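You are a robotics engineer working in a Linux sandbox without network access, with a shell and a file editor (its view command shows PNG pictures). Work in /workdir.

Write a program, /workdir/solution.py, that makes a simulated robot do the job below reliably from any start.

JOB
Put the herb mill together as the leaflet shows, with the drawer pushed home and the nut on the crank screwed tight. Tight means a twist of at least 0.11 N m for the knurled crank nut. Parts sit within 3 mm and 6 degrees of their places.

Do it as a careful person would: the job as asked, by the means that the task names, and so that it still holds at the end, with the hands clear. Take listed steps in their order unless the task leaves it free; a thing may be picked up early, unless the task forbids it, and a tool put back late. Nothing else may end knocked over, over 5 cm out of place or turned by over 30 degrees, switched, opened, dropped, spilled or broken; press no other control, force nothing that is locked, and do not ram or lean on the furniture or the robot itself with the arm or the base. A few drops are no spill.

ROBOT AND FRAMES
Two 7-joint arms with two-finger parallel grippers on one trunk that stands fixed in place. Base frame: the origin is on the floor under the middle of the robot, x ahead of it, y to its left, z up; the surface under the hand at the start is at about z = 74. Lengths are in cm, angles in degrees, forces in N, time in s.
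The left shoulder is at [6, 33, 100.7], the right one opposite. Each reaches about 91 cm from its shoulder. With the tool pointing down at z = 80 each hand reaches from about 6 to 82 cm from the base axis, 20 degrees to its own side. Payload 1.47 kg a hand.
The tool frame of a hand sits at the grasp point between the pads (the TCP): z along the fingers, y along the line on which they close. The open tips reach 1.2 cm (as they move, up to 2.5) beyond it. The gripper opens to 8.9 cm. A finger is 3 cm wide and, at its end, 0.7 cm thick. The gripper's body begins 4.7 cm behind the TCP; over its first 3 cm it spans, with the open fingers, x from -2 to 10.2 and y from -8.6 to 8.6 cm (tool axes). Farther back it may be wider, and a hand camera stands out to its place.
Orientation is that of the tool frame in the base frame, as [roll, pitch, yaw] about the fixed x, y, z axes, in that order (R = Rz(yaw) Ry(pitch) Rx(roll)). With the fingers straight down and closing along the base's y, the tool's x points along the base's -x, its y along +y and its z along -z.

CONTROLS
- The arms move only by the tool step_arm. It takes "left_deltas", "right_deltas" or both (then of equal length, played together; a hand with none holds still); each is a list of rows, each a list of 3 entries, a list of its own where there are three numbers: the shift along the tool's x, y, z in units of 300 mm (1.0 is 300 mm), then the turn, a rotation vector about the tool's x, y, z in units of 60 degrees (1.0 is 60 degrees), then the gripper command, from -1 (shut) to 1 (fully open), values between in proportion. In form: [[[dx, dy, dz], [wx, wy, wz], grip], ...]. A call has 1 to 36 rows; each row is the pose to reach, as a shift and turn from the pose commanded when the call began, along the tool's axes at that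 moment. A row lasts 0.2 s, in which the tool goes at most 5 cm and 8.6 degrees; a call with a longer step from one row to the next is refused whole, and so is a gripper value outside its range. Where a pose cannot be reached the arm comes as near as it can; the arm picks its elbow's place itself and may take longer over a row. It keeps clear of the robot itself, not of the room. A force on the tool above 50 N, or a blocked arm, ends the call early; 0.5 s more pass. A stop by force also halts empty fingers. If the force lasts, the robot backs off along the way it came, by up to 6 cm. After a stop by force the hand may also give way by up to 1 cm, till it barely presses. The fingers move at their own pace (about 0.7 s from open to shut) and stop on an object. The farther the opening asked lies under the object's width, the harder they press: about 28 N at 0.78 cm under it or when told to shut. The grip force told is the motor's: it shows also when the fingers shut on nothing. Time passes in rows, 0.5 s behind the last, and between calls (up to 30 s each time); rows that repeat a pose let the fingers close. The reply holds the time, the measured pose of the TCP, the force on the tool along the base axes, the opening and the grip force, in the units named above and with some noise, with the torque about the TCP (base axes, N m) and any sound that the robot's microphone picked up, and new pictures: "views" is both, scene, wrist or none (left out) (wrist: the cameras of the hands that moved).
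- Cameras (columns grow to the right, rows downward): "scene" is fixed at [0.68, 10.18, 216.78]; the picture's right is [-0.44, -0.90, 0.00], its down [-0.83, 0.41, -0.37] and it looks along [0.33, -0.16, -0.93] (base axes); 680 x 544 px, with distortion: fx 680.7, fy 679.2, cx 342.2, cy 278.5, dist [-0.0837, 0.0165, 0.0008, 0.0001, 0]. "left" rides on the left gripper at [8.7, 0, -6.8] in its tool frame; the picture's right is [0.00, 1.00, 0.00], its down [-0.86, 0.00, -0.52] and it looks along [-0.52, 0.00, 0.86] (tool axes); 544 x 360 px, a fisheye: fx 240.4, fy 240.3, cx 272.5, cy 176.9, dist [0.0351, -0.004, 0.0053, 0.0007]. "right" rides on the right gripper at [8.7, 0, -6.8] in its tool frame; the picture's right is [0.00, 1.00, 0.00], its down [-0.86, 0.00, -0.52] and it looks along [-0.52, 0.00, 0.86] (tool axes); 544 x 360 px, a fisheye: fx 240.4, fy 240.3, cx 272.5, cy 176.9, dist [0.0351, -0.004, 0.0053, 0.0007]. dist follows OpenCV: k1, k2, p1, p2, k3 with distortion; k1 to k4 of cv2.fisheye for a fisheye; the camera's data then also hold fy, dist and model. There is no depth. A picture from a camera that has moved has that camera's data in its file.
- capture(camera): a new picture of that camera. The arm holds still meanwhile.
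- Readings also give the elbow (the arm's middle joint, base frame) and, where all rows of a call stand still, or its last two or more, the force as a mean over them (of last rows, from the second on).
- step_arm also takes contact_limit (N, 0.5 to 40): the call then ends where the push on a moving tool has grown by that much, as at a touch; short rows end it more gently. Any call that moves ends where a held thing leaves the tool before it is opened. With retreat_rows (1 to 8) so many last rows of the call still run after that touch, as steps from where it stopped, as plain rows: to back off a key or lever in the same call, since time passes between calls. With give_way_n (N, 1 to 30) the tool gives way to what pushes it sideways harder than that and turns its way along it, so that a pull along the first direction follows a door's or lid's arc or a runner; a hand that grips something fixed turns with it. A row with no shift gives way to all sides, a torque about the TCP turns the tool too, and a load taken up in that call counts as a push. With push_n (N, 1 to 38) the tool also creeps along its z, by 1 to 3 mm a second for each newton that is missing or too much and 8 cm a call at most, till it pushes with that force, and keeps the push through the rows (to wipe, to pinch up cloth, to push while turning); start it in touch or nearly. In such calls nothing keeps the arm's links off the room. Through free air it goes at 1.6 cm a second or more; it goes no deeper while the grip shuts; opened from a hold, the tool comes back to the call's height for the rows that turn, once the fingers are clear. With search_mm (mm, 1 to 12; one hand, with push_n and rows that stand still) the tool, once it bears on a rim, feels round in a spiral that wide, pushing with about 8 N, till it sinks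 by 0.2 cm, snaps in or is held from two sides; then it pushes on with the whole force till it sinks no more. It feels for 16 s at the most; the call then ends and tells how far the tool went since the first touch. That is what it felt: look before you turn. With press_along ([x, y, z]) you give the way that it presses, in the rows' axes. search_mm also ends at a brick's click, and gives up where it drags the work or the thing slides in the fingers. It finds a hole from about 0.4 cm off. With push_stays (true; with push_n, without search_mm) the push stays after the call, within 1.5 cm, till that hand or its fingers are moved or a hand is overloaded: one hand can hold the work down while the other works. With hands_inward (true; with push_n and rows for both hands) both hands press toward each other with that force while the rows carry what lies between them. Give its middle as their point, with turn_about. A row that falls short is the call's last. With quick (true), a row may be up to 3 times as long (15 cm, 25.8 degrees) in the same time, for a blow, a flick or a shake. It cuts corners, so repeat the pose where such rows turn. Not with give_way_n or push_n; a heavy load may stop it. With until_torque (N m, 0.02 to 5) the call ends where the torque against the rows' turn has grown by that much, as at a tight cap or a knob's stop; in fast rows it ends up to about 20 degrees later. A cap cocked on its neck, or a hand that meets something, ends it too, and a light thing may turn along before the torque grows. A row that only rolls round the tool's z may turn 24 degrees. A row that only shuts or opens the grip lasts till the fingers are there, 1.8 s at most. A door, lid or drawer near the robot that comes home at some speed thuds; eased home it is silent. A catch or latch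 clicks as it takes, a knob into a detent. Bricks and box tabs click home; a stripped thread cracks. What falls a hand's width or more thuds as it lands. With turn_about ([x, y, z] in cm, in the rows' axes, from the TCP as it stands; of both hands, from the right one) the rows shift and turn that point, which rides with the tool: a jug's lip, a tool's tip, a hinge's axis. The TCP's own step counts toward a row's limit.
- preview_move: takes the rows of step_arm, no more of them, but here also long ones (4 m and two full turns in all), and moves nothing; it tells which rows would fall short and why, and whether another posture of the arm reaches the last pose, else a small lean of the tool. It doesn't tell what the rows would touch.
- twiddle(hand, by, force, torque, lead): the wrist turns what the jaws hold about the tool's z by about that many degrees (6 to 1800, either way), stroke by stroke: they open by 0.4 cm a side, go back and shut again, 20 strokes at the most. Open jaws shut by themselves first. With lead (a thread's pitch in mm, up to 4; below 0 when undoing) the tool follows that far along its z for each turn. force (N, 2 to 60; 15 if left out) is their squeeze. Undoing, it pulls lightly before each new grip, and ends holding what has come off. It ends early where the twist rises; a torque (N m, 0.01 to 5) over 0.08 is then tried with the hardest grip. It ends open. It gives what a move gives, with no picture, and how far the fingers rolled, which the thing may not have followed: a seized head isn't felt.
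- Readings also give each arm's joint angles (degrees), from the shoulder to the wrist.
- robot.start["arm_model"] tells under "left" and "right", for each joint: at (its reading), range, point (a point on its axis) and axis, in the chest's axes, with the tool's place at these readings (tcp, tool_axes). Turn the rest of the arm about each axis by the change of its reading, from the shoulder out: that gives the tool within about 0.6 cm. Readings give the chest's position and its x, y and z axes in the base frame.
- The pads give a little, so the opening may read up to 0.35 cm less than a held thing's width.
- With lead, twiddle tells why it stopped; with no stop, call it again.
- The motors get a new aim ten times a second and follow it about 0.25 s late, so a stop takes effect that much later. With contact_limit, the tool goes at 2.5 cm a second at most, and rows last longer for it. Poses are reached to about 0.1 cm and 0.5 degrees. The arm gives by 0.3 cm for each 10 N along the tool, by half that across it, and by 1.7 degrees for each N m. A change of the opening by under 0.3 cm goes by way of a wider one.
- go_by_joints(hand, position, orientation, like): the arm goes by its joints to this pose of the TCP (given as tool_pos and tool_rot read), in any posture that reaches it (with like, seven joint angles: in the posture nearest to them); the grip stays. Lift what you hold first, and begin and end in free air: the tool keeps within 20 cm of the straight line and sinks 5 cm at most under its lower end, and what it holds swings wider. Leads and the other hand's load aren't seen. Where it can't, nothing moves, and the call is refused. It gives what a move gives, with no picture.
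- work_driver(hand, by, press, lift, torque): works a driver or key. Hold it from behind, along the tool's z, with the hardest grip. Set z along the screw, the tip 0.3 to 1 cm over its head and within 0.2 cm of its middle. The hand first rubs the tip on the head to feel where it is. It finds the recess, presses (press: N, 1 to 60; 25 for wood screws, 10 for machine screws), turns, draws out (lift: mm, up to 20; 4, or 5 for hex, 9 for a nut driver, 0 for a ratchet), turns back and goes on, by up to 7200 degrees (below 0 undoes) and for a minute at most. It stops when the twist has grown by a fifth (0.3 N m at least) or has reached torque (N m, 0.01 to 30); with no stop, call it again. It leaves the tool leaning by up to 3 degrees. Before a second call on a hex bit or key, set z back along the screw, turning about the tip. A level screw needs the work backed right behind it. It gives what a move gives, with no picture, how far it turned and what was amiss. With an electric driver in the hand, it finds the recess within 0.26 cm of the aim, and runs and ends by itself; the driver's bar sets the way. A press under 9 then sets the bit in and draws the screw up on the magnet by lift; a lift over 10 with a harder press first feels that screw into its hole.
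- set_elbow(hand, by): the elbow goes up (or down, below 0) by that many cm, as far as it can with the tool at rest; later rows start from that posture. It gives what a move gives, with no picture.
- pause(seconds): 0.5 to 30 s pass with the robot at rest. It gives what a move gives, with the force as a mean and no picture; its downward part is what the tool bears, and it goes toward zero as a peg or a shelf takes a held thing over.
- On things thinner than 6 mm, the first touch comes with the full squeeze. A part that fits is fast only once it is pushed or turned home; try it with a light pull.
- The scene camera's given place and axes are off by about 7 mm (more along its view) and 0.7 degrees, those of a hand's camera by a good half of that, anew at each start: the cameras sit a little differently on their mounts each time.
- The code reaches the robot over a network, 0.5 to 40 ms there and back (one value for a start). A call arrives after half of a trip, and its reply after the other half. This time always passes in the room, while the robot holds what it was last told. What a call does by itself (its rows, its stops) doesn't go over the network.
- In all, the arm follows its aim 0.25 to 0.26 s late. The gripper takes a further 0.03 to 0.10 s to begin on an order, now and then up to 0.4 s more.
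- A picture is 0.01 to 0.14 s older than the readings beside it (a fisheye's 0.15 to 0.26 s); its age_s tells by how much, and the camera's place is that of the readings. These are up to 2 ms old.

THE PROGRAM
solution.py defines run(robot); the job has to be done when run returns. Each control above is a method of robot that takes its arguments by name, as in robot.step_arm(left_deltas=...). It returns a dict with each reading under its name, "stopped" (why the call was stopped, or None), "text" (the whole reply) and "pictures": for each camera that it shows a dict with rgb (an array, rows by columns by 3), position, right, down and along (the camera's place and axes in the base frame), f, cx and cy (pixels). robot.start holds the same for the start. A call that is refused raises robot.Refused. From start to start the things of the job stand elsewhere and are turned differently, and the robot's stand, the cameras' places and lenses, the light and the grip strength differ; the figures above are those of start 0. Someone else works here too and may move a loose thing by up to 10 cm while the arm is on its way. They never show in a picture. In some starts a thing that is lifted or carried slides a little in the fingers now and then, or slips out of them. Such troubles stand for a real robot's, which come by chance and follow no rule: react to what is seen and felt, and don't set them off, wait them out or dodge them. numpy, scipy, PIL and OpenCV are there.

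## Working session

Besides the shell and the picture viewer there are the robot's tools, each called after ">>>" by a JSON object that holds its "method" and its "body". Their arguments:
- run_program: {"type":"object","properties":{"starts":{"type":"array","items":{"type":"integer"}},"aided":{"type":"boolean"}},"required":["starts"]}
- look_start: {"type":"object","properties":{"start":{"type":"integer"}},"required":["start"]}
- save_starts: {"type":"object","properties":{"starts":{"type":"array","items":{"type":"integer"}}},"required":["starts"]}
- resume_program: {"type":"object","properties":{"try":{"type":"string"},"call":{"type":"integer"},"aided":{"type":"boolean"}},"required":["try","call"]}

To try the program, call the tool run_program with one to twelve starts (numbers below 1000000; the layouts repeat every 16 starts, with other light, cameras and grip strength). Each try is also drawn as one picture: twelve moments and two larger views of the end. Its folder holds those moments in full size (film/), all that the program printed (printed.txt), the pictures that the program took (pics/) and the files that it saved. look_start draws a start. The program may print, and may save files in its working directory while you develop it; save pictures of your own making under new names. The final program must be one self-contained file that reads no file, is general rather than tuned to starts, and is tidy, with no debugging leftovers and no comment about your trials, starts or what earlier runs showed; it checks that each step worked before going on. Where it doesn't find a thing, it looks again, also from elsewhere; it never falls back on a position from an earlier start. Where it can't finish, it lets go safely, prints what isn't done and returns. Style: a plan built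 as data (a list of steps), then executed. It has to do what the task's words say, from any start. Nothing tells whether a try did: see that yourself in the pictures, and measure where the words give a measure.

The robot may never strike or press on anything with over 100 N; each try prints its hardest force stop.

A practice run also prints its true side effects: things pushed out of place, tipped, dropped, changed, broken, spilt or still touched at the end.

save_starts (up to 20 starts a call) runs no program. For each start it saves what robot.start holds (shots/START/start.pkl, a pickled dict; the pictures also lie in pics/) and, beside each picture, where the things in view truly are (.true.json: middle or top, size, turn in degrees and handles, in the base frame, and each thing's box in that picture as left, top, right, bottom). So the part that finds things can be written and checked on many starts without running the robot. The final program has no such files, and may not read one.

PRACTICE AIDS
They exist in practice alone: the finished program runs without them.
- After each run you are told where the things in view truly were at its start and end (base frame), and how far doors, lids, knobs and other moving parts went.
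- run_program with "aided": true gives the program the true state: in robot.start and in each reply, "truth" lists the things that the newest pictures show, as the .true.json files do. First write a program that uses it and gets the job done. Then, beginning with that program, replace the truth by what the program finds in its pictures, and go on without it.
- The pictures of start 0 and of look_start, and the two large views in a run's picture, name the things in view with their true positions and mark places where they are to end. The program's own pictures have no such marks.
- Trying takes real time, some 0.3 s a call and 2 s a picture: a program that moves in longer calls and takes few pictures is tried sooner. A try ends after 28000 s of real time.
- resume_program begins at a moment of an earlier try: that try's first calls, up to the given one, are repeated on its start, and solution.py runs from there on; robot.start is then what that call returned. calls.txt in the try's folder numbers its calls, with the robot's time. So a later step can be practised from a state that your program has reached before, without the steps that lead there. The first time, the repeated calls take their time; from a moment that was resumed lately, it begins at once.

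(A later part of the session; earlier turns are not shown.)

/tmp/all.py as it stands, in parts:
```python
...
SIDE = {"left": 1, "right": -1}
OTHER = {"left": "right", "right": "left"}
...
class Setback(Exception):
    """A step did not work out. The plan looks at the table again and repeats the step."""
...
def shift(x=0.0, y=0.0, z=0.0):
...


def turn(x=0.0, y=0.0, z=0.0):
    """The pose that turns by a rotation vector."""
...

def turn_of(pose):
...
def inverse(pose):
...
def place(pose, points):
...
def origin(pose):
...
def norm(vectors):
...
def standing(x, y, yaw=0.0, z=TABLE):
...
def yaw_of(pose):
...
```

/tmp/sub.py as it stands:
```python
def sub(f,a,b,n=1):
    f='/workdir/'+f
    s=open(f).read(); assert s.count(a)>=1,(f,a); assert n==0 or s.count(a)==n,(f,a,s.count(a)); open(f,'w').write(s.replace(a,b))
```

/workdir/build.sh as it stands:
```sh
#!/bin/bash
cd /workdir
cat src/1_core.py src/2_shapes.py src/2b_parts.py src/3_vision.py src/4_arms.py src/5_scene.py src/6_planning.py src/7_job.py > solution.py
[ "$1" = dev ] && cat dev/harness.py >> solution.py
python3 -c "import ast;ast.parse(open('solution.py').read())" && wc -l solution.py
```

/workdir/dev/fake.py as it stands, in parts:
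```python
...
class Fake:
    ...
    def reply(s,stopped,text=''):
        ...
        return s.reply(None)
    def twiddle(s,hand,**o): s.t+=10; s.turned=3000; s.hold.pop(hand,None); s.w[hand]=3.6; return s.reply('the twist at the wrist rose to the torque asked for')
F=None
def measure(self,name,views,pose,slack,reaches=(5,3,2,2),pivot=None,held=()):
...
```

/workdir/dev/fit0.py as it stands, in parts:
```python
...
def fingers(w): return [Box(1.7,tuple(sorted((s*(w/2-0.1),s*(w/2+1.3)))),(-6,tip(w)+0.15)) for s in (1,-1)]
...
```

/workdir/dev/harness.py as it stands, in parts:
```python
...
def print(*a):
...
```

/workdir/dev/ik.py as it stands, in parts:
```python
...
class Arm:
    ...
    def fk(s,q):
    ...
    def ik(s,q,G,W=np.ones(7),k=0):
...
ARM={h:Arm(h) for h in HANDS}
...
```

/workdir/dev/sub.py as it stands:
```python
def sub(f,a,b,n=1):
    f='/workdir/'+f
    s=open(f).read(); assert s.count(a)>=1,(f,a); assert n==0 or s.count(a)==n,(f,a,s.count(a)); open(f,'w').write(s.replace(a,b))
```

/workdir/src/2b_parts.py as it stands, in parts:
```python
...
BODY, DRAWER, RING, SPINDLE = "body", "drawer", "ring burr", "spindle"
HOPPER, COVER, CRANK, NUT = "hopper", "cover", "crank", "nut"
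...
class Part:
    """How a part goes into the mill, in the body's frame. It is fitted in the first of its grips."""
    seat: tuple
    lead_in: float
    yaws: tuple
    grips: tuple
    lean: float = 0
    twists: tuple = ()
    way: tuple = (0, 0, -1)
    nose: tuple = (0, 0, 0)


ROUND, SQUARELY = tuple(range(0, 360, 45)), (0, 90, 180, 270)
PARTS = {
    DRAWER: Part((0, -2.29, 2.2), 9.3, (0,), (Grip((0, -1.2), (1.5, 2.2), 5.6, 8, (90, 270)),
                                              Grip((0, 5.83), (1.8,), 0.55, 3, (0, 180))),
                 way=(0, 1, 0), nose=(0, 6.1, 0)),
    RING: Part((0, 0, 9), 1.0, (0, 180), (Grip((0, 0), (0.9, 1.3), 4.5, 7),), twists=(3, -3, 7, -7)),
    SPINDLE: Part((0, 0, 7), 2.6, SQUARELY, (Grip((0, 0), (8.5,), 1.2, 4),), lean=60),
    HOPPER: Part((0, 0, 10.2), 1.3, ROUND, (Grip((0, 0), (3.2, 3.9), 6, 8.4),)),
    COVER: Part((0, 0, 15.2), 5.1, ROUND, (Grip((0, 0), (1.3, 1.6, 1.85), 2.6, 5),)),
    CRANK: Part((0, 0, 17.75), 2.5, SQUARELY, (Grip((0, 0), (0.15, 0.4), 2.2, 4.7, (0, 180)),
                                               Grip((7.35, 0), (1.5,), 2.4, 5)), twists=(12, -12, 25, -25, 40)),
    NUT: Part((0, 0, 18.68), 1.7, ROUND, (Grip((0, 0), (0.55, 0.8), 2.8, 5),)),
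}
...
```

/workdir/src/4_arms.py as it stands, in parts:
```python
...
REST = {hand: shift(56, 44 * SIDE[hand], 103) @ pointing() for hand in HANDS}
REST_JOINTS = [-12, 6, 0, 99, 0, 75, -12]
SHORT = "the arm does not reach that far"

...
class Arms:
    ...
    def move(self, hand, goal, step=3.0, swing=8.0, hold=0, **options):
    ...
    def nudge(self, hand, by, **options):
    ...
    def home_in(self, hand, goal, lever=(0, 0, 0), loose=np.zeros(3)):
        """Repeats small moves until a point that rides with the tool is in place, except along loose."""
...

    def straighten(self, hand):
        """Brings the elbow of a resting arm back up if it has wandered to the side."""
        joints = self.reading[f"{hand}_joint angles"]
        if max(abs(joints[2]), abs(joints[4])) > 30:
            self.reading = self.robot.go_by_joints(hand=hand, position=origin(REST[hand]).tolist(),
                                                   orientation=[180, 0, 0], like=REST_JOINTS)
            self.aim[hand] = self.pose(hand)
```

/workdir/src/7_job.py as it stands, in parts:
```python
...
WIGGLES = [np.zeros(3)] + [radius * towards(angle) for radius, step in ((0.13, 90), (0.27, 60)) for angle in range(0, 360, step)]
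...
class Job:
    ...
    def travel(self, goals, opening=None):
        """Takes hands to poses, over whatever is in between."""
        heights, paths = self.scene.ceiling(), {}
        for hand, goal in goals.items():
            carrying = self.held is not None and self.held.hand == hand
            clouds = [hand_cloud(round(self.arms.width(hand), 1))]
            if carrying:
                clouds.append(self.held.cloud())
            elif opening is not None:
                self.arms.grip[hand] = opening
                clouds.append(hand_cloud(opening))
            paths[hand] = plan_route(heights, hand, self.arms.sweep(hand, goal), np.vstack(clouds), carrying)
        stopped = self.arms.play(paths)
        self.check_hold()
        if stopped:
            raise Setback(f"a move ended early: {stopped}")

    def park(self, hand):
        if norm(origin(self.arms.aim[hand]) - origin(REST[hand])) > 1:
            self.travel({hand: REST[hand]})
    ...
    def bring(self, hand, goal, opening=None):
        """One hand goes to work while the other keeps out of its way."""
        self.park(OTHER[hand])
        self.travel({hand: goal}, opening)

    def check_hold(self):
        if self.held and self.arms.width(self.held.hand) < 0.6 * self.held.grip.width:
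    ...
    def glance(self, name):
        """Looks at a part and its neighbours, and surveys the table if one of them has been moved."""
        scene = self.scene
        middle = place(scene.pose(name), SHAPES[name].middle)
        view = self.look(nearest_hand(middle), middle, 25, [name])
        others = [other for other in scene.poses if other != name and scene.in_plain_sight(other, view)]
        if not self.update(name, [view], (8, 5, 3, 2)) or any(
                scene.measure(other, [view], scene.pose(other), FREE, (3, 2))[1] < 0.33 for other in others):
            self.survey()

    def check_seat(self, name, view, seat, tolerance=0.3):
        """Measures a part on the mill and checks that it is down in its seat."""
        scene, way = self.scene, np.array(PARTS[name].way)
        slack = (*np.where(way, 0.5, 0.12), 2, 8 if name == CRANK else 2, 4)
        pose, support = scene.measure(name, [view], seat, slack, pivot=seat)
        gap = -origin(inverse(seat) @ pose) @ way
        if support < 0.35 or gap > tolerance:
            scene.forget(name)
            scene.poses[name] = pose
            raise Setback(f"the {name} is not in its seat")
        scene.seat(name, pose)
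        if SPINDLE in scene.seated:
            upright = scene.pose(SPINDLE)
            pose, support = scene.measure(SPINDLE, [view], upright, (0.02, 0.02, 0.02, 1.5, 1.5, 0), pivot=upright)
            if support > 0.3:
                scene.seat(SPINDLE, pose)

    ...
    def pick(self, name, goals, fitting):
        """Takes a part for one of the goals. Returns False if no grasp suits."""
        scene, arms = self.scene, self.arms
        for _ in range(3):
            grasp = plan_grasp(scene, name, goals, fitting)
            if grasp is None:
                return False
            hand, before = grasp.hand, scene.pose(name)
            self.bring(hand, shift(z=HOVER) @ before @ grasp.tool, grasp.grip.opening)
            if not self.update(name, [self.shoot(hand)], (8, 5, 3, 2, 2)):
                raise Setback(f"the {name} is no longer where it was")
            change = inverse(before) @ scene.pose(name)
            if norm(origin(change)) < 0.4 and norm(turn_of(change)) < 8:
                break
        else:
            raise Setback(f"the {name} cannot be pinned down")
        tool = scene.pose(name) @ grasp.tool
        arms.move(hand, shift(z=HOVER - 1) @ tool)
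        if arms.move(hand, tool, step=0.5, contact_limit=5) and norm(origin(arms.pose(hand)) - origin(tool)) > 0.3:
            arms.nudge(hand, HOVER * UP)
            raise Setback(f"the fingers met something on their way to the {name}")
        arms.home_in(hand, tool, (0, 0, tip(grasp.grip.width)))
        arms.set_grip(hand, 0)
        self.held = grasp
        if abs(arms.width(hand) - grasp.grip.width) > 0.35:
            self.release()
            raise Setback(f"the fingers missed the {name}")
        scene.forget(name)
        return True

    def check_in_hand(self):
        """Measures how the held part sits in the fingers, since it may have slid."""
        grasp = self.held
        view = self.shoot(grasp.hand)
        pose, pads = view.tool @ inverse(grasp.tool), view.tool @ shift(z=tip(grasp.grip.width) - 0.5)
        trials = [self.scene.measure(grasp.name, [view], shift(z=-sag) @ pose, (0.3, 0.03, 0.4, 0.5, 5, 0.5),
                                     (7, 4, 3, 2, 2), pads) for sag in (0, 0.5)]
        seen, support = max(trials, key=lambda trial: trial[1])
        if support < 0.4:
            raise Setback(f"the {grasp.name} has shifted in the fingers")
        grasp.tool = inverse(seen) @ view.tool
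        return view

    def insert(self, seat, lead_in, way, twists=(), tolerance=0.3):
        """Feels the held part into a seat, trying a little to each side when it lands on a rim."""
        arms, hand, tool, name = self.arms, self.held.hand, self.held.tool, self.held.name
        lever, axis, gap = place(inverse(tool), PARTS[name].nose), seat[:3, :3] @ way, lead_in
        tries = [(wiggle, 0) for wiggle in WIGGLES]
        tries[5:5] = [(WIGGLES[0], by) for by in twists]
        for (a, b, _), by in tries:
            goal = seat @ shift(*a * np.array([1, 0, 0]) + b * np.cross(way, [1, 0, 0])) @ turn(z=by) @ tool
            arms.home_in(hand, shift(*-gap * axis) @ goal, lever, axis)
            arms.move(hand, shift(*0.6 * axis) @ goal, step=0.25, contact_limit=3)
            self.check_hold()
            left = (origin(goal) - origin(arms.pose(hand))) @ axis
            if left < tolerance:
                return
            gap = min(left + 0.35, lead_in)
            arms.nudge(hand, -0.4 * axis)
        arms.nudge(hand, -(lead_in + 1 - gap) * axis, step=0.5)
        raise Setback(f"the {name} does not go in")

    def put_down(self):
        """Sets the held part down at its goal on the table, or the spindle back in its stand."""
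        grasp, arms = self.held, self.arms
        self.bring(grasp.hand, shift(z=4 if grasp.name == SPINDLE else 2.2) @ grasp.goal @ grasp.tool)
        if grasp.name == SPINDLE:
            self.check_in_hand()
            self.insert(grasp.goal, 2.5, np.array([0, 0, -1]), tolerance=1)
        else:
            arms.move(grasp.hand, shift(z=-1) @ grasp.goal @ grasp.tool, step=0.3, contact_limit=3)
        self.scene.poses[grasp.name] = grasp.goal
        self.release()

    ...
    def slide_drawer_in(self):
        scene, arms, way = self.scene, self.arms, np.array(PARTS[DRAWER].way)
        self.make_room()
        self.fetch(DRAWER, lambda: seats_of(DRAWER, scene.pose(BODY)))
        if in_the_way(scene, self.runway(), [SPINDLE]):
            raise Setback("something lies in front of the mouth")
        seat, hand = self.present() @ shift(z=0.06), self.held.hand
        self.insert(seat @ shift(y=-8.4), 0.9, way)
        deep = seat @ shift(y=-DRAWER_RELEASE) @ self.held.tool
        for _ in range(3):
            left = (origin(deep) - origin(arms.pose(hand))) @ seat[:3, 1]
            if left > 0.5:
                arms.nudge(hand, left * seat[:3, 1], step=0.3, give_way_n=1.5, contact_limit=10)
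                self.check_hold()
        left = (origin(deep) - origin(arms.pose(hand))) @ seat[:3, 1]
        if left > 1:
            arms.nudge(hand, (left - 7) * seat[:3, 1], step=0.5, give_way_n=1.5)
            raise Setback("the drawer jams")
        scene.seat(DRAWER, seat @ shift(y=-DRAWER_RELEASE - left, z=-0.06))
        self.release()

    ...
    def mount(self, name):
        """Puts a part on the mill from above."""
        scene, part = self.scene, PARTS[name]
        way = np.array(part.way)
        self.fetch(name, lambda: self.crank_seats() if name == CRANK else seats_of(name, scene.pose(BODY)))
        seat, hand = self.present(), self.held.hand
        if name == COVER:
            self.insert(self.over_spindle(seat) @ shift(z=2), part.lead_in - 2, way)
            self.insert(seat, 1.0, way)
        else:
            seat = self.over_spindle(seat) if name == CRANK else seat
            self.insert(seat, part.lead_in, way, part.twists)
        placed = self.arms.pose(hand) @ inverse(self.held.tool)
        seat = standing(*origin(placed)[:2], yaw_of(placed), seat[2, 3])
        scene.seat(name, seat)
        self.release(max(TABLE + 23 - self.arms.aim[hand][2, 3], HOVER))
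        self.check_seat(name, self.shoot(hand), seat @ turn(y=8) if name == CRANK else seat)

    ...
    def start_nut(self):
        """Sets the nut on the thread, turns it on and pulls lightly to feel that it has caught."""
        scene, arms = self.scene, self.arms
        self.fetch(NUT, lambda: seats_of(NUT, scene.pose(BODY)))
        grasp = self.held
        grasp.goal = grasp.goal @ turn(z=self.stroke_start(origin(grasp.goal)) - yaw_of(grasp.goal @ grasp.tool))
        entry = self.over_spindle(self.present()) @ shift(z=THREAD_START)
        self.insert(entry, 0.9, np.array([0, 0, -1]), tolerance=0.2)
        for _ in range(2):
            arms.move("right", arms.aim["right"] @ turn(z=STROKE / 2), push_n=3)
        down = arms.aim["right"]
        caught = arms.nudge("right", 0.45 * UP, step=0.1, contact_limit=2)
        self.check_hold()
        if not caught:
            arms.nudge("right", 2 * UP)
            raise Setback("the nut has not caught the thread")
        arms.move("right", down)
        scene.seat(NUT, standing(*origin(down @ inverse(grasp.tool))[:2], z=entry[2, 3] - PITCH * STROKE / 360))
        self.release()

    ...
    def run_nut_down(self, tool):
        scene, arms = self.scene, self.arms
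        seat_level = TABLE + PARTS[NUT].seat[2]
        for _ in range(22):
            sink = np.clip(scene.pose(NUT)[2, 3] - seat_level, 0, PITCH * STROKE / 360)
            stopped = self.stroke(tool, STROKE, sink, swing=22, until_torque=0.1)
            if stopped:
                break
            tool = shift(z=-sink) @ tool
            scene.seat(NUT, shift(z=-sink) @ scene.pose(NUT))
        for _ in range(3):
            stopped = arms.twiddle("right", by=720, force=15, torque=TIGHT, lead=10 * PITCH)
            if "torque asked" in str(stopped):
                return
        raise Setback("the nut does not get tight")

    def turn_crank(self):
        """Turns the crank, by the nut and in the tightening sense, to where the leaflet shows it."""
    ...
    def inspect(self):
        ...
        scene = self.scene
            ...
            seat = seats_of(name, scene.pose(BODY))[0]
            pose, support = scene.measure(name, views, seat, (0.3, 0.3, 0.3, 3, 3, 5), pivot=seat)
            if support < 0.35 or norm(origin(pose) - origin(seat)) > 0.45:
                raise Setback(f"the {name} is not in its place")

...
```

View /workdir/runs/015_start3/film.png

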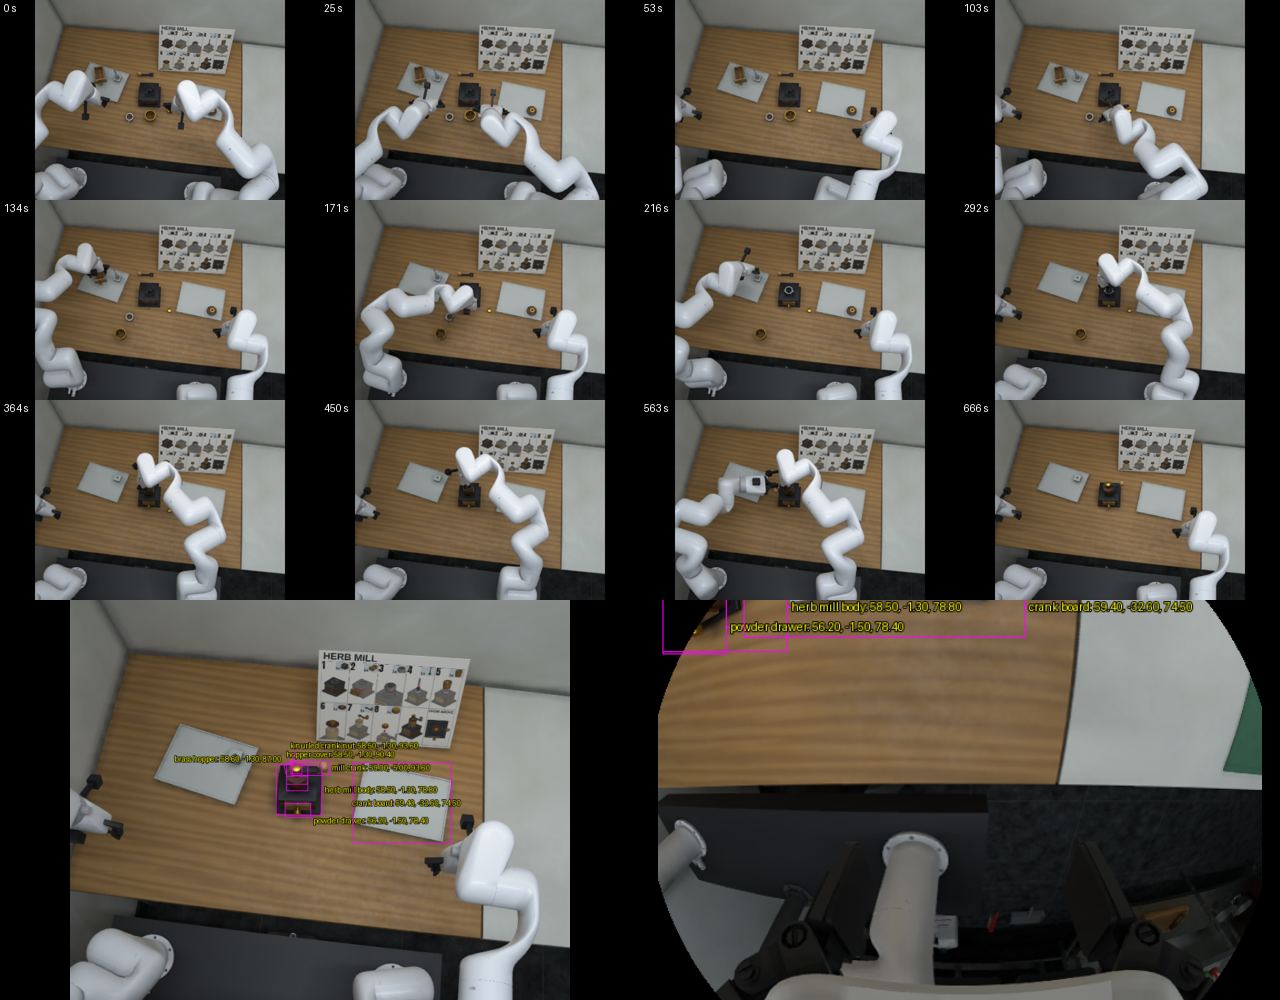

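```bash
cd /workdir/dev && python3 - <<'E'
from sub import sub
# elbow
sub('src/4_arms.py','''    def straighten(self, hand):
        """Brings the elbow of a resting arm back up if it has wandered to the side."""
        joints = self.reading[f"{hand}_joint angles"]
        if max(abs(joints[2]), abs(joints[4])) > 30:
''','''    def winding(self, hand):
        """How far the upper arm has rolled away from its resting posture."""
        return abs(self.reading[f"{hand}_joint angles"][2])

    def tuck_elbow(self, hand):
        if SIDE[hand] * self.reading[f"{hand}_elbow"][1] > WIDEST_ELBOW:
            self.reading = self.robot.set_elbow(hand=hand, by=10)

    def straighten(self, hand):
        """Gives a resting arm its resting posture back."""
        if self.winding(hand) > 20:
''')
sub('src/4_arms.py','REST_JOINTS = [-12, 6, 0, 99, 0, 75, -12]\n','REST_JOINTS, WIDEST_ELBOW = [-12, 6, 0, 99, 0, 75, -12], 41\n')
sub('src/7_job.py','''            raise Setback(f"a move ended early: {stopped}")
''','''            raise Setback(f"a move ended early: {stopped}")
        for hand in goals:
            self.arms.tuck_elbow(hand)
''')
sub('src/7_job.py','''        self.park(OTHER[hand])
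        self.travel({hand: goal}, opening)''','''        self.park(OTHER[hand])
        if self.held is None and self.arms.winding(hand) > 60:
            self.park(hand)
        self.travel({hand: goal}, opening)''')
# seats
sub('src/2b_parts.py','''    """How a part goes into the mill, in the body's frame. It is fitted in the first of its grips."""
    seat: tuple
    lead_in: float
''','''    """How a part goes into the mill, in the body's frame. It is fitted in the first of its grips.

    It begins to enter lead_in before its seat. Within last_gap of the seat it is past every rim.
    """
    seat: tuple
    lead_in: float
    last_gap: float
''')
for a,b in (('9.3, (0,)','9.3, 0.3, (0,)'),('1.0, (0, 180)','1.0, 0.35, (0, 180)'),('2.6, SQUARELY','2.6, 0.8, SQUARELY'),('1.3, ROUND','1.3, 0.45, ROUND'),('5.1, ROUND','5.1, 0.3, ROUND'),('2.5, SQUARELY','2.5, 0.45, SQUARELY'),('1.7, ROUND','1.7, 0.2, ROUND')):
    sub('src/2b_parts.py',a,b)
sub('src/7_job.py','''    def check_seat(self, name, view, seat, tolerance=0.3):''','''    def check_seat(self, name, view, seat):''')
sub('src/7_job.py','''        scene, way = self.scene, np.array(PARTS[name].way)
        slack = (*np.where(way, 0.5, 0.12), 2, 8 if name == CRANK else 2, 4)
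        pose, support = scene.measure(name, [view], seat, slack, pivot=seat)
        gap = -origin(inverse(seat) @ pose) @ way
        if support < 0.35 or gap > tolerance:
''','''        scene = self.scene
        slack = 0.12, 0.12, 0.5, 2, 8 if name == CRANK else 2, 4
        pose, support = scene.measure(name, [view], seat, slack, pivot=seat)
        gap = pose[2, 3] - seat[2, 3]
        if support < 0.35 or gap > PARTS[name].last_gap + 0.15:
''')
sub('src/7_job.py','''        scene.seat(name, pose)
        if SPINDLE in scene.seated:''','''        scene.seat(name, shift(z=-gap) @ pose)
        if SPINDLE in scene.seated:''')
# in hand
sub('src/7_job.py','''        """Measures how the held part sits in the fingers, since it may have slid."""''','''        """Measures how the held part sits in the fingers. A change too small for a slide counts only in part."""''')
sub('src/7_job.py','''        grasp.tool = inverse(seen) @ view.tool
''','''        slide = inverse(pose) @ seen
        if norm(origin(slide)) < 0.25 and norm(turn_of(slide)) < 2.5:
            seen = pose @ shift(*origin(slide) / 3)
        grasp.tool = inverse(seen) @ view.tool
''')
s=open('/workdir/src/7_job.py').read()
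a=s.index('    def insert('); b=s.index('    def put_down(')
s=s[:a]+'''    def insert(self, seat, lead_in):
        """Feels the held part into a seat, trying a little to each side whenever it lands on a rim."""
        arms, hand, tool, name = self.arms, self.held.hand, self.held.tool, self.held.name
        part = PARTS[name]
        lever, axis, gap = place(inverse(tool), part.nose), seat[:3, :3] @ part.way, lead_in
        across = np.array([[1, 0, 0], np.cross(part.way, [1, 0, 0])])
        pattern = [shift(*wiggle[:2] @ across) for wiggle in WIGGLES]
        pattern[5:5] = [turn(z=by) for by in part.twists]
        tries, rim = list(pattern), lead_in
        while tries:
            offset = tries.pop(0)
            if gap > 1.6 and abs(yaw_of(offset)) > 0:
                continue
            goal = seat @ offset @ tool
            arms.home_in(hand, shift(*-gap * axis) @ goal, lever, axis)
            arms.move(hand, shift(*0.6 * axis) @ goal, step=0.25, contact_limit=3)
            self.check_hold()
            left = (origin(goal) - origin(arms.pose(hand))) @ axis
            if left < part.last_gap:
                return
            if left < rim - 0.8:
                seat, tries, rim = seat @ offset, pattern[1:], left
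            gap = min(left + 0.35, lead_in)
            arms.nudge(hand, -0.4 * axis)
        arms.nudge(hand, -(lead_in + 1 - gap) * axis, step=0.5)
        raise Setback(f"the {name} does not go in")

'''+s[b:]
open('/workdir/src/7_job.py','w').write(s)
sub('src/7_job.py','self.insert(grasp.goal, 2.5, np.array([0, 0, -1]), tolerance=1)','self.insert(grasp.goal, 2.5)')
sub('src/7_job.py','self.insert(seat @ shift(y=-8.4), 0.9, way)','self.insert(seat @ shift(y=-8.4), 0.9)')
sub('src/7_job.py','scene, arms, way = self.scene, self.arms, np.array(PARTS[DRAWER].way)','scene, arms = self.scene, self.arms')
sub('src/7_job.py','''        way = np.array(part.way)
        self.fetch''','''        self.fetch''')
sub('src/7_job.py','part.lead_in - 2, way)','part.lead_in - 2)')
sub('src/7_job.py','self.insert(seat, 1.0, way)','self.insert(seat, 1.0)')
sub('src/7_job.py','self.insert(seat, part.lead_in, way, part.twists)','self.insert(seat, part.lead_in)')
sub('src/7_job.py','self.insert(entry, 0.9, np.array([0, 0, -1]), tolerance=0.2)','self.insert(entry, 0.9)')
# after tightening
sub('src/7_job.py','''            if "torque asked" in str(stopped):
                return
''','''            if "torque asked" in str(stopped):
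                scene.seat(NUT, standing(*origin(scene.pose(NUT))[:2], z=seat_level))
                scene.seat(CRANK, shift(*origin(scene.pose(CRANK))))
                return
''')
sub('src/7_job.py','''(0.3, 0.3, 0.3, 3, 3, 5), pivot=seat)
            if support < 0.35 or norm(origin(pose) - origin(seat)) > 0.45:''','''(0.3, 0.3, 0.02, 2, 2, 5), pivot=seat)
            if support < 0.35 or norm(origin(pose) - origin(seat)) > 0.4:''')
sub('dev/fake.py','    def twiddle(s,hand','''    def set_elbow(s,hand,by):
        q=s.q[hand]; W=np.ones(7)
        for _ in range(200):
            T,P,A=ARM[hand].fk(q); J=np.vstack([np.cross(A,(origin(T)-P)/100).T,A.T]); n=np.linalg.svd(J)[2][-1]
            z=[ARM[hand].fk(q+k*n)[1][3][2] for k in (-2,0,2)]; k=int(np.argmax(z))
            if k==1: break
            q=ARM[hand].ik(q+2*(k-1)*n,s.tool[hand])
        if s.verbose: print('ELBOW',hand,s.q[hand].round(),q.round())
        s.q[hand]=q; s.t+=2; s.gos+=100; return s.reply(None)
    def twiddle(s,hand''')
E
grep -n "Part((" ../src/2b_parts.py; python3 fake.py '[9]' | cut -c1-200 & python3 fake.py '[12]' | cut -c1-200; wait
```

```text
68:    DRAWER: Part((0, -2.29, 2.2), 9.3, 0.3, (0,), (Grip((0, -1.2), (1.5, 2.2), 5.6, 8, (90, 270)),
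71:    RING: Part((0, 0, 9), 1.0, 0.35, (0, 180), (Grip((0, 0), (0.9, 1.3), 4.5, 7),), twists=(3, -3, 7, -7)),
72:    SPINDLE: Part((0, 0, 7), 2.6, 0.8, SQUARELY, (Grip((0, 0), (8.5,), 1.2, 4),), lean=60),
73:    HOPPER: Part((0, 0, 10.2), 1.3, 0.45, ROUND, (Grip((0, 0), (3.2, 3.9), 6, 8.4),)),
74:    COVER: Part((0, 0, 15.2), 5.1, 0.3, ROUND, (Grip((0, 0), (1.3, 1.6, 1.85), 2.6, 5),)),
75:    CRANK: Part((0, 0, 17.75), 2.5, 0.45, SQUARELY, (Grip((0, 0), (0.15, 0.4), 2.2, 4.7, (0, 180)),
77:    NUT: Part((0, 0, 18.68), 1.7, 0.2, ROUND, (Grip((0, 0), (0.55, 0.8), 2.8, 5),)),
L12 s0 t=520 calls=214 pics=52 cpu=33 err=0.07 crank=4 site=(45,-0) sep=1 draL rin~L8 rinL spiL hopR covR cra~R craR nutR
      elbow y 43 mount/fetch/set_aside/put_down/bring/travel | side 18 survey/park/travel | qmax [ 90.  62.  85. 164. 101.  93. 137.] gos 104
       HANDS 1 in tighten_nut/run_nut_down/stroke
L9 s0 t=544 calls=220 pics=56 cpu=37 err=0.07 crank=4 site=(60,0) sep=1 rin~R pushR9 draL rinL spiL hopR covR craR nutR
      elbow y 38 survey/tour/travel | side 9 push_drawer_home | qmax [ 54.  48.  48. 162.  89.  87. 111.] gos 6
```

```bash
cd /workdir && ./build.sh dev
```

```text
1830 solution.py
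```

>>> {"method": "run_program", "body": {"starts": [103,109,110,97,98,101,106,107], "aided": true}}

```text
start 103: the program ran to its end; ended at 786 s after 380 calls; force stops 0; side effects: none; picture: runs/016_start103/film.png
truly, at the start (base frame, cm): herb mill body middle [73.1, 17.4, 78.8], turned -11.0 degrees; powder drawer middle [65.5, 53.6, 77.0], turned 164.0 degrees; ring burr middle [54.1, 16.5, 75.1], turned 104.0 degrees; burr spindle middle [66.3, 36.7, 81.4], turned -107.0 degrees; brass hopper middle [67.2, -18.8, 77.6], turned -33.0 degrees; hopper cover middle [78.6, 3.8, 75.2], turned 15.0 degrees; mill crank middle [61.2, -0.7, 75.9], turned -107.0 degrees; knurled crank nut middle [73.0, -10.2, 75.7], turned 174.0 degrees; crank board middle [71.0, -19.1, 74.5], turned -106.0 degrees
truly, at the end (base frame, cm): herb mill body middle [57.6, 7.5, 78.8], turned -10.0 degrees; powder drawer middle [57.3, 5.2, 78.4], turned -10.0 degrees; ring burr middle [57.5, 7.5, 84.1], turned 171.0 degrees; burr spindle middle [57.6, 7.4, 87.5], turned -100.0 degrees; brass hopper middle [57.6, 7.5, 87.0], turned 3.0 degrees; hopper cover middle [57.6, 7.4, 90.4], turned -4.0 degrees; mill crank middle [56.9, 3.5, 93.2], turned -100.0 degrees; knurled crank nut middle [73.0, -10.2, 75.7], turned 174.0 degrees; burr board middle [64.3, 45.7, 75.5], turned -107.0 degrees; crank board middle [71.0, -19.1, 74.5], turned -106.0 degrees
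[215] slide the drawer into the body: the body does not match what the cameras see
[462] put the cover on: the cover slipped out of the fingers
[605] start the nut on its thread: no hand can take the nut
[640] start the nut on its thread: no hand can take the nut
[673] start the nut on its thread: no hand can take the nut
[710] start the nut on its thread: no hand can take the nut
[746] start the nut on its thread: no hand can take the nut
[781] start the nut on its thread: no hand can take the nut
[781] Not done: start the nut on its thread; screw the nut tight; turn the crank to the side; check the finished mill

start 109: the program ran to its end; ended at 510 s after 186 calls; force stops 0; side effects: none; picture: runs/016_start109/film.png
truly, at the start (base frame, cm): herb mill body middle [71.4, 13.5, 78.8], turned -151.0 degrees; powder drawer middle [65.2, 53.8, 77.0], turned -105.0 degrees; ring burr middle [63.5, 33.0, 76.1], turned -42.0 degrees; burr spindle middle [73.5, 37.9, 81.4], turned -88.0 degrees; brass hopper middle [82.0, -17.6, 76.8], turned -78.0 degrees; hopper cover middle [67.2, -17.9, 76.0], turned -152.0 degrees; mill crank middle [52.0, 13.1, 75.9], turned 23.0 degrees; knurled crank nut middle [52.4, -9.3, 74.9], turned -27.0 degrees; crank board middle [68.3, -17.9, 74.5], turned -91.0 degrees
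truly, at the end (base frame, cm): herb mill body middle [57.8, 6.3, 78.8], turned -149.0 degrees; powder drawer middle [60.3, 48.0, 77.2], turned -149.0 degrees; ring burr middle [63.3, 32.9, 76.1], turned -41.0 degrees; burr spindle middle [73.2, 37.9, 81.4], turned -87.0 degrees; brass hopper middle [82.0, -17.6, 76.8], turned -78.0 degrees; hopper cover middle [67.2, -17.9, 76.0], turned -152.0 degrees; mill crank middle [48.6, 36.5, 75.9], turned 0.0 degrees; knurled crank nut middle [52.4, -9.3, 74.9], turned -27.0 degrees; burr board middle [68.2, 45.6, 75.5], turned -87.0 degrees; crank board middle [68.3, -17.9, 74.5], turned -91.0 degrees
[114] slide the drawer into the body: the crank is no longer where it was
[258] slide the drawer into the body: the drawer slipped out of the fingers
[324] slide the drawer into the body: the drawer slipped out of the fingers
[383] slide the drawer into the body: the drawer is no longer where it was
[445] slide the drawer into the body: the drawer is no longer where it was
[505] slide the drawer into the body: the drawer is no longer where it was
[505] Not done: slide the drawer into the body; push the drawer home; seat the ring burr in the notches; set the spindle through the ring; put the hopper on; put the cover on; put the crank on the square; start the nut on its thread; screw the nut tight; turn the crank to the side; check the finished mill

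start 110: the program ran to its end; ended at 725 s after 386 calls; force stops 0; side effects: none; picture: runs/016_start110/film.png
truly, at the start (base frame, cm): herb mill body middle [70.7, 15.4, 78.8], turned 68.0 degrees; powder drawer middle [51.4, 19.3, 76.2], turned 10.0 degrees; ring burr middle [80.2, 29.4, 75.1], turned -150.0 degrees; burr spindle middle [68.6, 33.2, 81.4], turned -90.0 degrees; brass hopper middle [59.9, -12.2, 77.6], turned -50.0 degrees; hopper cover middle [76.7, -23.2, 75.5], turned 166.0 degrees; mill crank middle [55.0, 6.1, 75.9], turned -24.0 degrees; knurled crank nut middle [56.6, -24.8, 75.7], turned -148.0 degrees; crank board middle [64.1, -20.8, 74.5], turned -95.0 degrees; burr board middle [64.1, 41.2, 75.5], turned -90.0 degrees
truly, at the end (base frame, cm): herb mill body middle [53.0, 10.5, 78.8], turned 66.0 degrees; powder drawer middle [55.1, 9.6, 78.4], turned 66.0 degrees; ring burr middle [53.0, 10.4, 84.1], turned -116.0 degrees; brass hopper middle [53.0, 10.4, 87.0], turned -27.0 degrees; hopper cover middle [53.0, 10.5, 90.4], turned 153.0 degrees; mill crank middle [54.3, 14.0, 93.6], turned 70.0 degrees; knurled crank nut middle [53.0, 10.5, 93.6], turned 15.0 degrees; burr board middle [64.1, 41.2, 75.5], turned -90.0 degrees; crank board middle [64.1, -20.8, 74.5], turned -95.0 degrees
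[367] put the hopper on: the hopper is no longer where it was
[725] The herb mill is put together.

start 97: the program ran to its end; ended at 688 s after 366 calls; force stops 0; side effects: none; picture: runs/016_start97/film.png
truly, at the start (base frame, cm): herb mill body middle [69.5, -0.9, 78.8], turned -131.0 degrees; powder drawer middle [64.7, 31.3, 77.0], turned -89.0 degrees; ring burr middle [76.4, 27.1, 75.8], turned -9.0 degrees; burr spindle middle [69.6, 15.9, 81.4], turned -89.0 degrees; brass hopper middle [53.6, -15.2, 76.8], turned -85.0 degrees; hopper cover middle [77.6, -32.1, 75.2], turned 82.0 degrees; mill crank middle [77.0, -20.9, 75.9], turned 91.0 degrees; knurled crank nut middle [72.1, -45.3, 75.7], turned 132.0 degrees; crank board middle [62.4, -36.0, 74.5], turned -83.0 degrees
truly, at the end (base frame, cm): herb mill body middle [61.4, -0.5, 78.8], turned -131.0 degrees; powder drawer middle [59.7, 1.1, 78.4], turned -131.0 degrees; ring burr middle [61.4, -0.5, 84.1], turned -130.0 degrees; brass hopper middle [61.4, -0.5, 87.0], turned -81.0 degrees; hopper cover middle [61.3, -0.5, 90.4], turned -171.0 degrees; mill crank middle [59.1, -3.5, 93.6], turned -127.0 degrees; knurled crank nut middle [61.3, -0.5, 93.6], turned -42.0 degrees; crank board middle [62.4, -36.0, 74.5], turned -83.0 degrees; burr board middle [64.9, 23.8, 75.5], turned -89.0 degrees
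[688] The herb mill is put together.

start 98: the program ran to its end; ended at 650 s after 359 calls; force stops 0; side effects: none; picture: runs/016_start98/film.png
truly, at the start (base frame, cm): herb mill body middle [60.5, 0.1, 78.8], turned 82.0 degrees; powder drawer middle [52.9, 37.5, 77.0], turned -84.0 degrees; ring burr middle [70.5, 20.3, 75.1], turned 121.0 degrees; burr spindle middle [59.1, 22.6, 81.4], turned -84.0 degrees; brass hopper middle [62.6, -31.9, 77.6], turned -40.0 degrees; hopper cover middle [69.1, -14.9, 75.2], turned 143.0 degrees; mill crank middle [48.2, 6.0, 75.9], turned 95.0 degrees; knurled crank nut middle [37.1, -31.1, 74.9], turned -117.0 degrees; crank board middle [59.7, -34.4, 74.5], turned -90.0 degrees; burr board middle [53.8, 30.1, 75.5], turned -84.0 degrees
truly, at the end (base frame, cm): herb mill body middle [53.0, 2.5, 78.8], turned 84.0 degrees; powder drawer middle [55.3, 2.4, 78.4], turned 84.0 degrees; ring burr middle [53.1, 2.6, 84.1], turned 84.0 degrees; brass hopper middle [53.1, 2.5, 87.0], turned -2.0 degrees; hopper cover middle [53.0, 2.5, 90.4], turned -176.0 degrees; mill crank middle [53.3, 6.3, 93.6], turned 87.0 degrees; knurled crank nut middle [53.1, 2.6, 93.6], turned -30.0 degrees; crank board middle [59.7, -34.4, 74.5], turned -90.0 degrees; burr board middle [53.8, 30.1, 75.5], turned -84.0 degrees
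[650] The herb mill is put together.

start 101: the program ran to its end; ended at 720 s after 382 calls; force stops 0; side effects: none; picture: runs/016_start101/film.png
truly, at the start (base frame, cm): herb mill body middle [61.2, 14.9, 78.8], turned -101.0 degrees; powder drawer middle [69.6, 51.0, 77.0], turned -93.0 degrees; ring burr middle [74.4, 8.8, 75.1], turned 103.0 degrees; burr spindle middle [73.3, 35.3, 81.4], turned -93.0 degrees; brass hopper middle [68.4, -15.1, 77.6], turned -77.0 degrees; hopper cover middle [71.9, 0.5, 75.2], turned -5.0 degrees; mill crank middle [44.1, -0.6, 75.9], turned -5.0 degrees; knurled crank nut middle [71.1, -29.3, 75.7], turned -85.0 degrees; crank board middle [63.2, -18.6, 74.5], turned -87.0 degrees
truly, at the end (base frame, cm): herb mill body middle [52.8, 10.8, 78.8], turned -101.0 degrees; powder drawer middle [50.5, 11.2, 78.4], turned -101.0 degrees; ring burr middle [52.8, 10.8, 84.1], turned 80.0 degrees; brass hopper middle [52.8, 10.8, 87.0], turned -43.0 degrees; hopper cover middle [52.8, 10.7, 90.4], turned -15.0 degrees; mill crank middle [52.4, 7.1, 93.6], turned -97.0 degrees; knurled crank nut middle [52.8, 10.8, 93.6], turned -167.0 degrees; burr board middle [69.3, 43.5, 75.5], turned -93.0 degrees; crank board middle [63.2, -18.6, 74.5], turned -87.0 degrees
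[225] seat the ring burr in the notches: the ring burr is no longer where it was
[720] The herb mill is put together.

start 106: the program ran to its end; ended at 880 s after 348 calls; force stops 0; side effects: none; picture: runs/016_start106/film.png
truly, at the start (base frame, cm): herb mill body middle [58.3, 15.9, 78.8], turned -4.0 degrees; powder drawer middle [60.6, 48.8, 77.0], turned 148.0 degrees; ring burr middle [60.2, 34.5, 75.9], turned -68.0 degrees; burr spindle middle [67.6, 33.7, 81.4], turned -88.0 degrees; brass hopper middle [61.8, 2.6, 76.8], turned 2.0 degrees; hopper cover middle [66.1, -7.5, 76.0], turned 25.0 degrees; mill crank middle [47.3, -34.5, 75.9], turned 157.0 degrees; knurled crank nut middle [36.1, -18.6, 74.9], turned -151.0 degrees; crank board middle [60.4, -17.1, 74.5], turned -88.0 degrees; burr board middle [62.8, 41.6, 75.5], turned -88.0 degrees
truly, at the end (base frame, cm): herb mill body middle [52.9, 11.0, 78.8], turned -3.0 degrees; powder drawer middle [52.8, 8.7, 78.4], turned -3.0 degrees; ring burr middle [52.8, 11.0, 84.1], turned 176.0 degrees; burr spindle middle [60.9, 32.2, 76.5], turned -79.0 degrees; brass hopper middle [32.5, -8.8, 76.8], turned 2.0 degrees; hopper cover middle [66.1, -7.5, 76.0], turned 25.0 degrees; mill crank middle [47.3, -34.5, 75.9], turned 157.0 degrees; knurled crank nut middle [36.1, -18.6, 74.9], turned -151.0 degrees; burr board middle [62.8, 41.6, 75.5], turned -88.0 degrees; crank board middle [60.4, -17.1, 74.5], turned -88.0 degrees
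[252] seat the ring burr in the notches: the ring burr slipped out of the fingers
[310] seat the ring burr in the notches: the ring burr slipped out of the fingers
[393] set the spindle through the ring: the spindle slipped out of the fingers
[452] set the spindle through the ring: not found: spindle
[550] set the spindle through the ring: not found: spindle
[644] set the spindle through the ring: not found: spindle
[745] set the spindle through the ring: not found: spindle
[844] set the spindle through the ring: not found: spindle
[844] Not done: set the spindle through the ring; put the hopper on; put the cover on; put the crank on the square; start the nut on its thread; screw the nut tight; turn the crank to the side; check the finished mill

start 107: the program ran to its end; ended at 776 s after 410 calls; force stops 0; side effects: none; picture: runs/016_start107/film.png
truly, at the start (base frame, cm): herb mill body middle [67.1, -8.1, 78.8], turned -110.0 degrees; powder drawer middle [56.5, 31.0, 77.0], turned -135.0 degrees; ring burr middle [48.7, 9.2, 75.7], turned 0.0 degrees; burr spindle middle [62.7, 17.2, 81.4], turned -82.0 degrees; brass hopper middle [40.2, -21.6, 76.8], turned -85.0 degrees; hopper cover middle [62.7, -38.1, 76.0], turned -6.0 degrees; mill crank middle [36.4, -30.8, 75.9], turned 7.0 degrees; knurled crank nut middle [56.2, -37.0, 75.7], turned -126.0 degrees; burr board middle [57.2, 24.6, 75.5], turned -83.0 degrees; crank board middle [62.7, -32.6, 74.5], turned -96.0 degrees
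truly, at the end (base frame, cm): herb mill body middle [57.7, -5.7, 78.8], turned -111.0 degrees; powder drawer middle [55.6, -4.8, 78.4], turned -111.0 degrees; ring burr middle [57.6, -5.8, 84.1], turned -111.0 degrees; brass hopper middle [57.7, -5.8, 87.0], turned -62.0 degrees; hopper cover middle [57.7, -5.8, 90.4], turned 18.0 degrees; mill crank middle [56.6, -9.3, 93.6], turned -107.0 degrees; knurled crank nut middle [57.7, -5.7, 93.7], turned -71.0 degrees; crank board middle [62.7, -32.6, 74.5], turned -96.0 degrees; burr board middle [57.2, 24.6, 75.5], turned -83.0 degrees
[363] put the crank on the square: the crank slipped out of the fingers
[462] start the nut on its thread: the nut slipped out of the fingers
[510] start the nut on its thread: the nut slipped out of the fingers
[776] The herb mill is put together.
```

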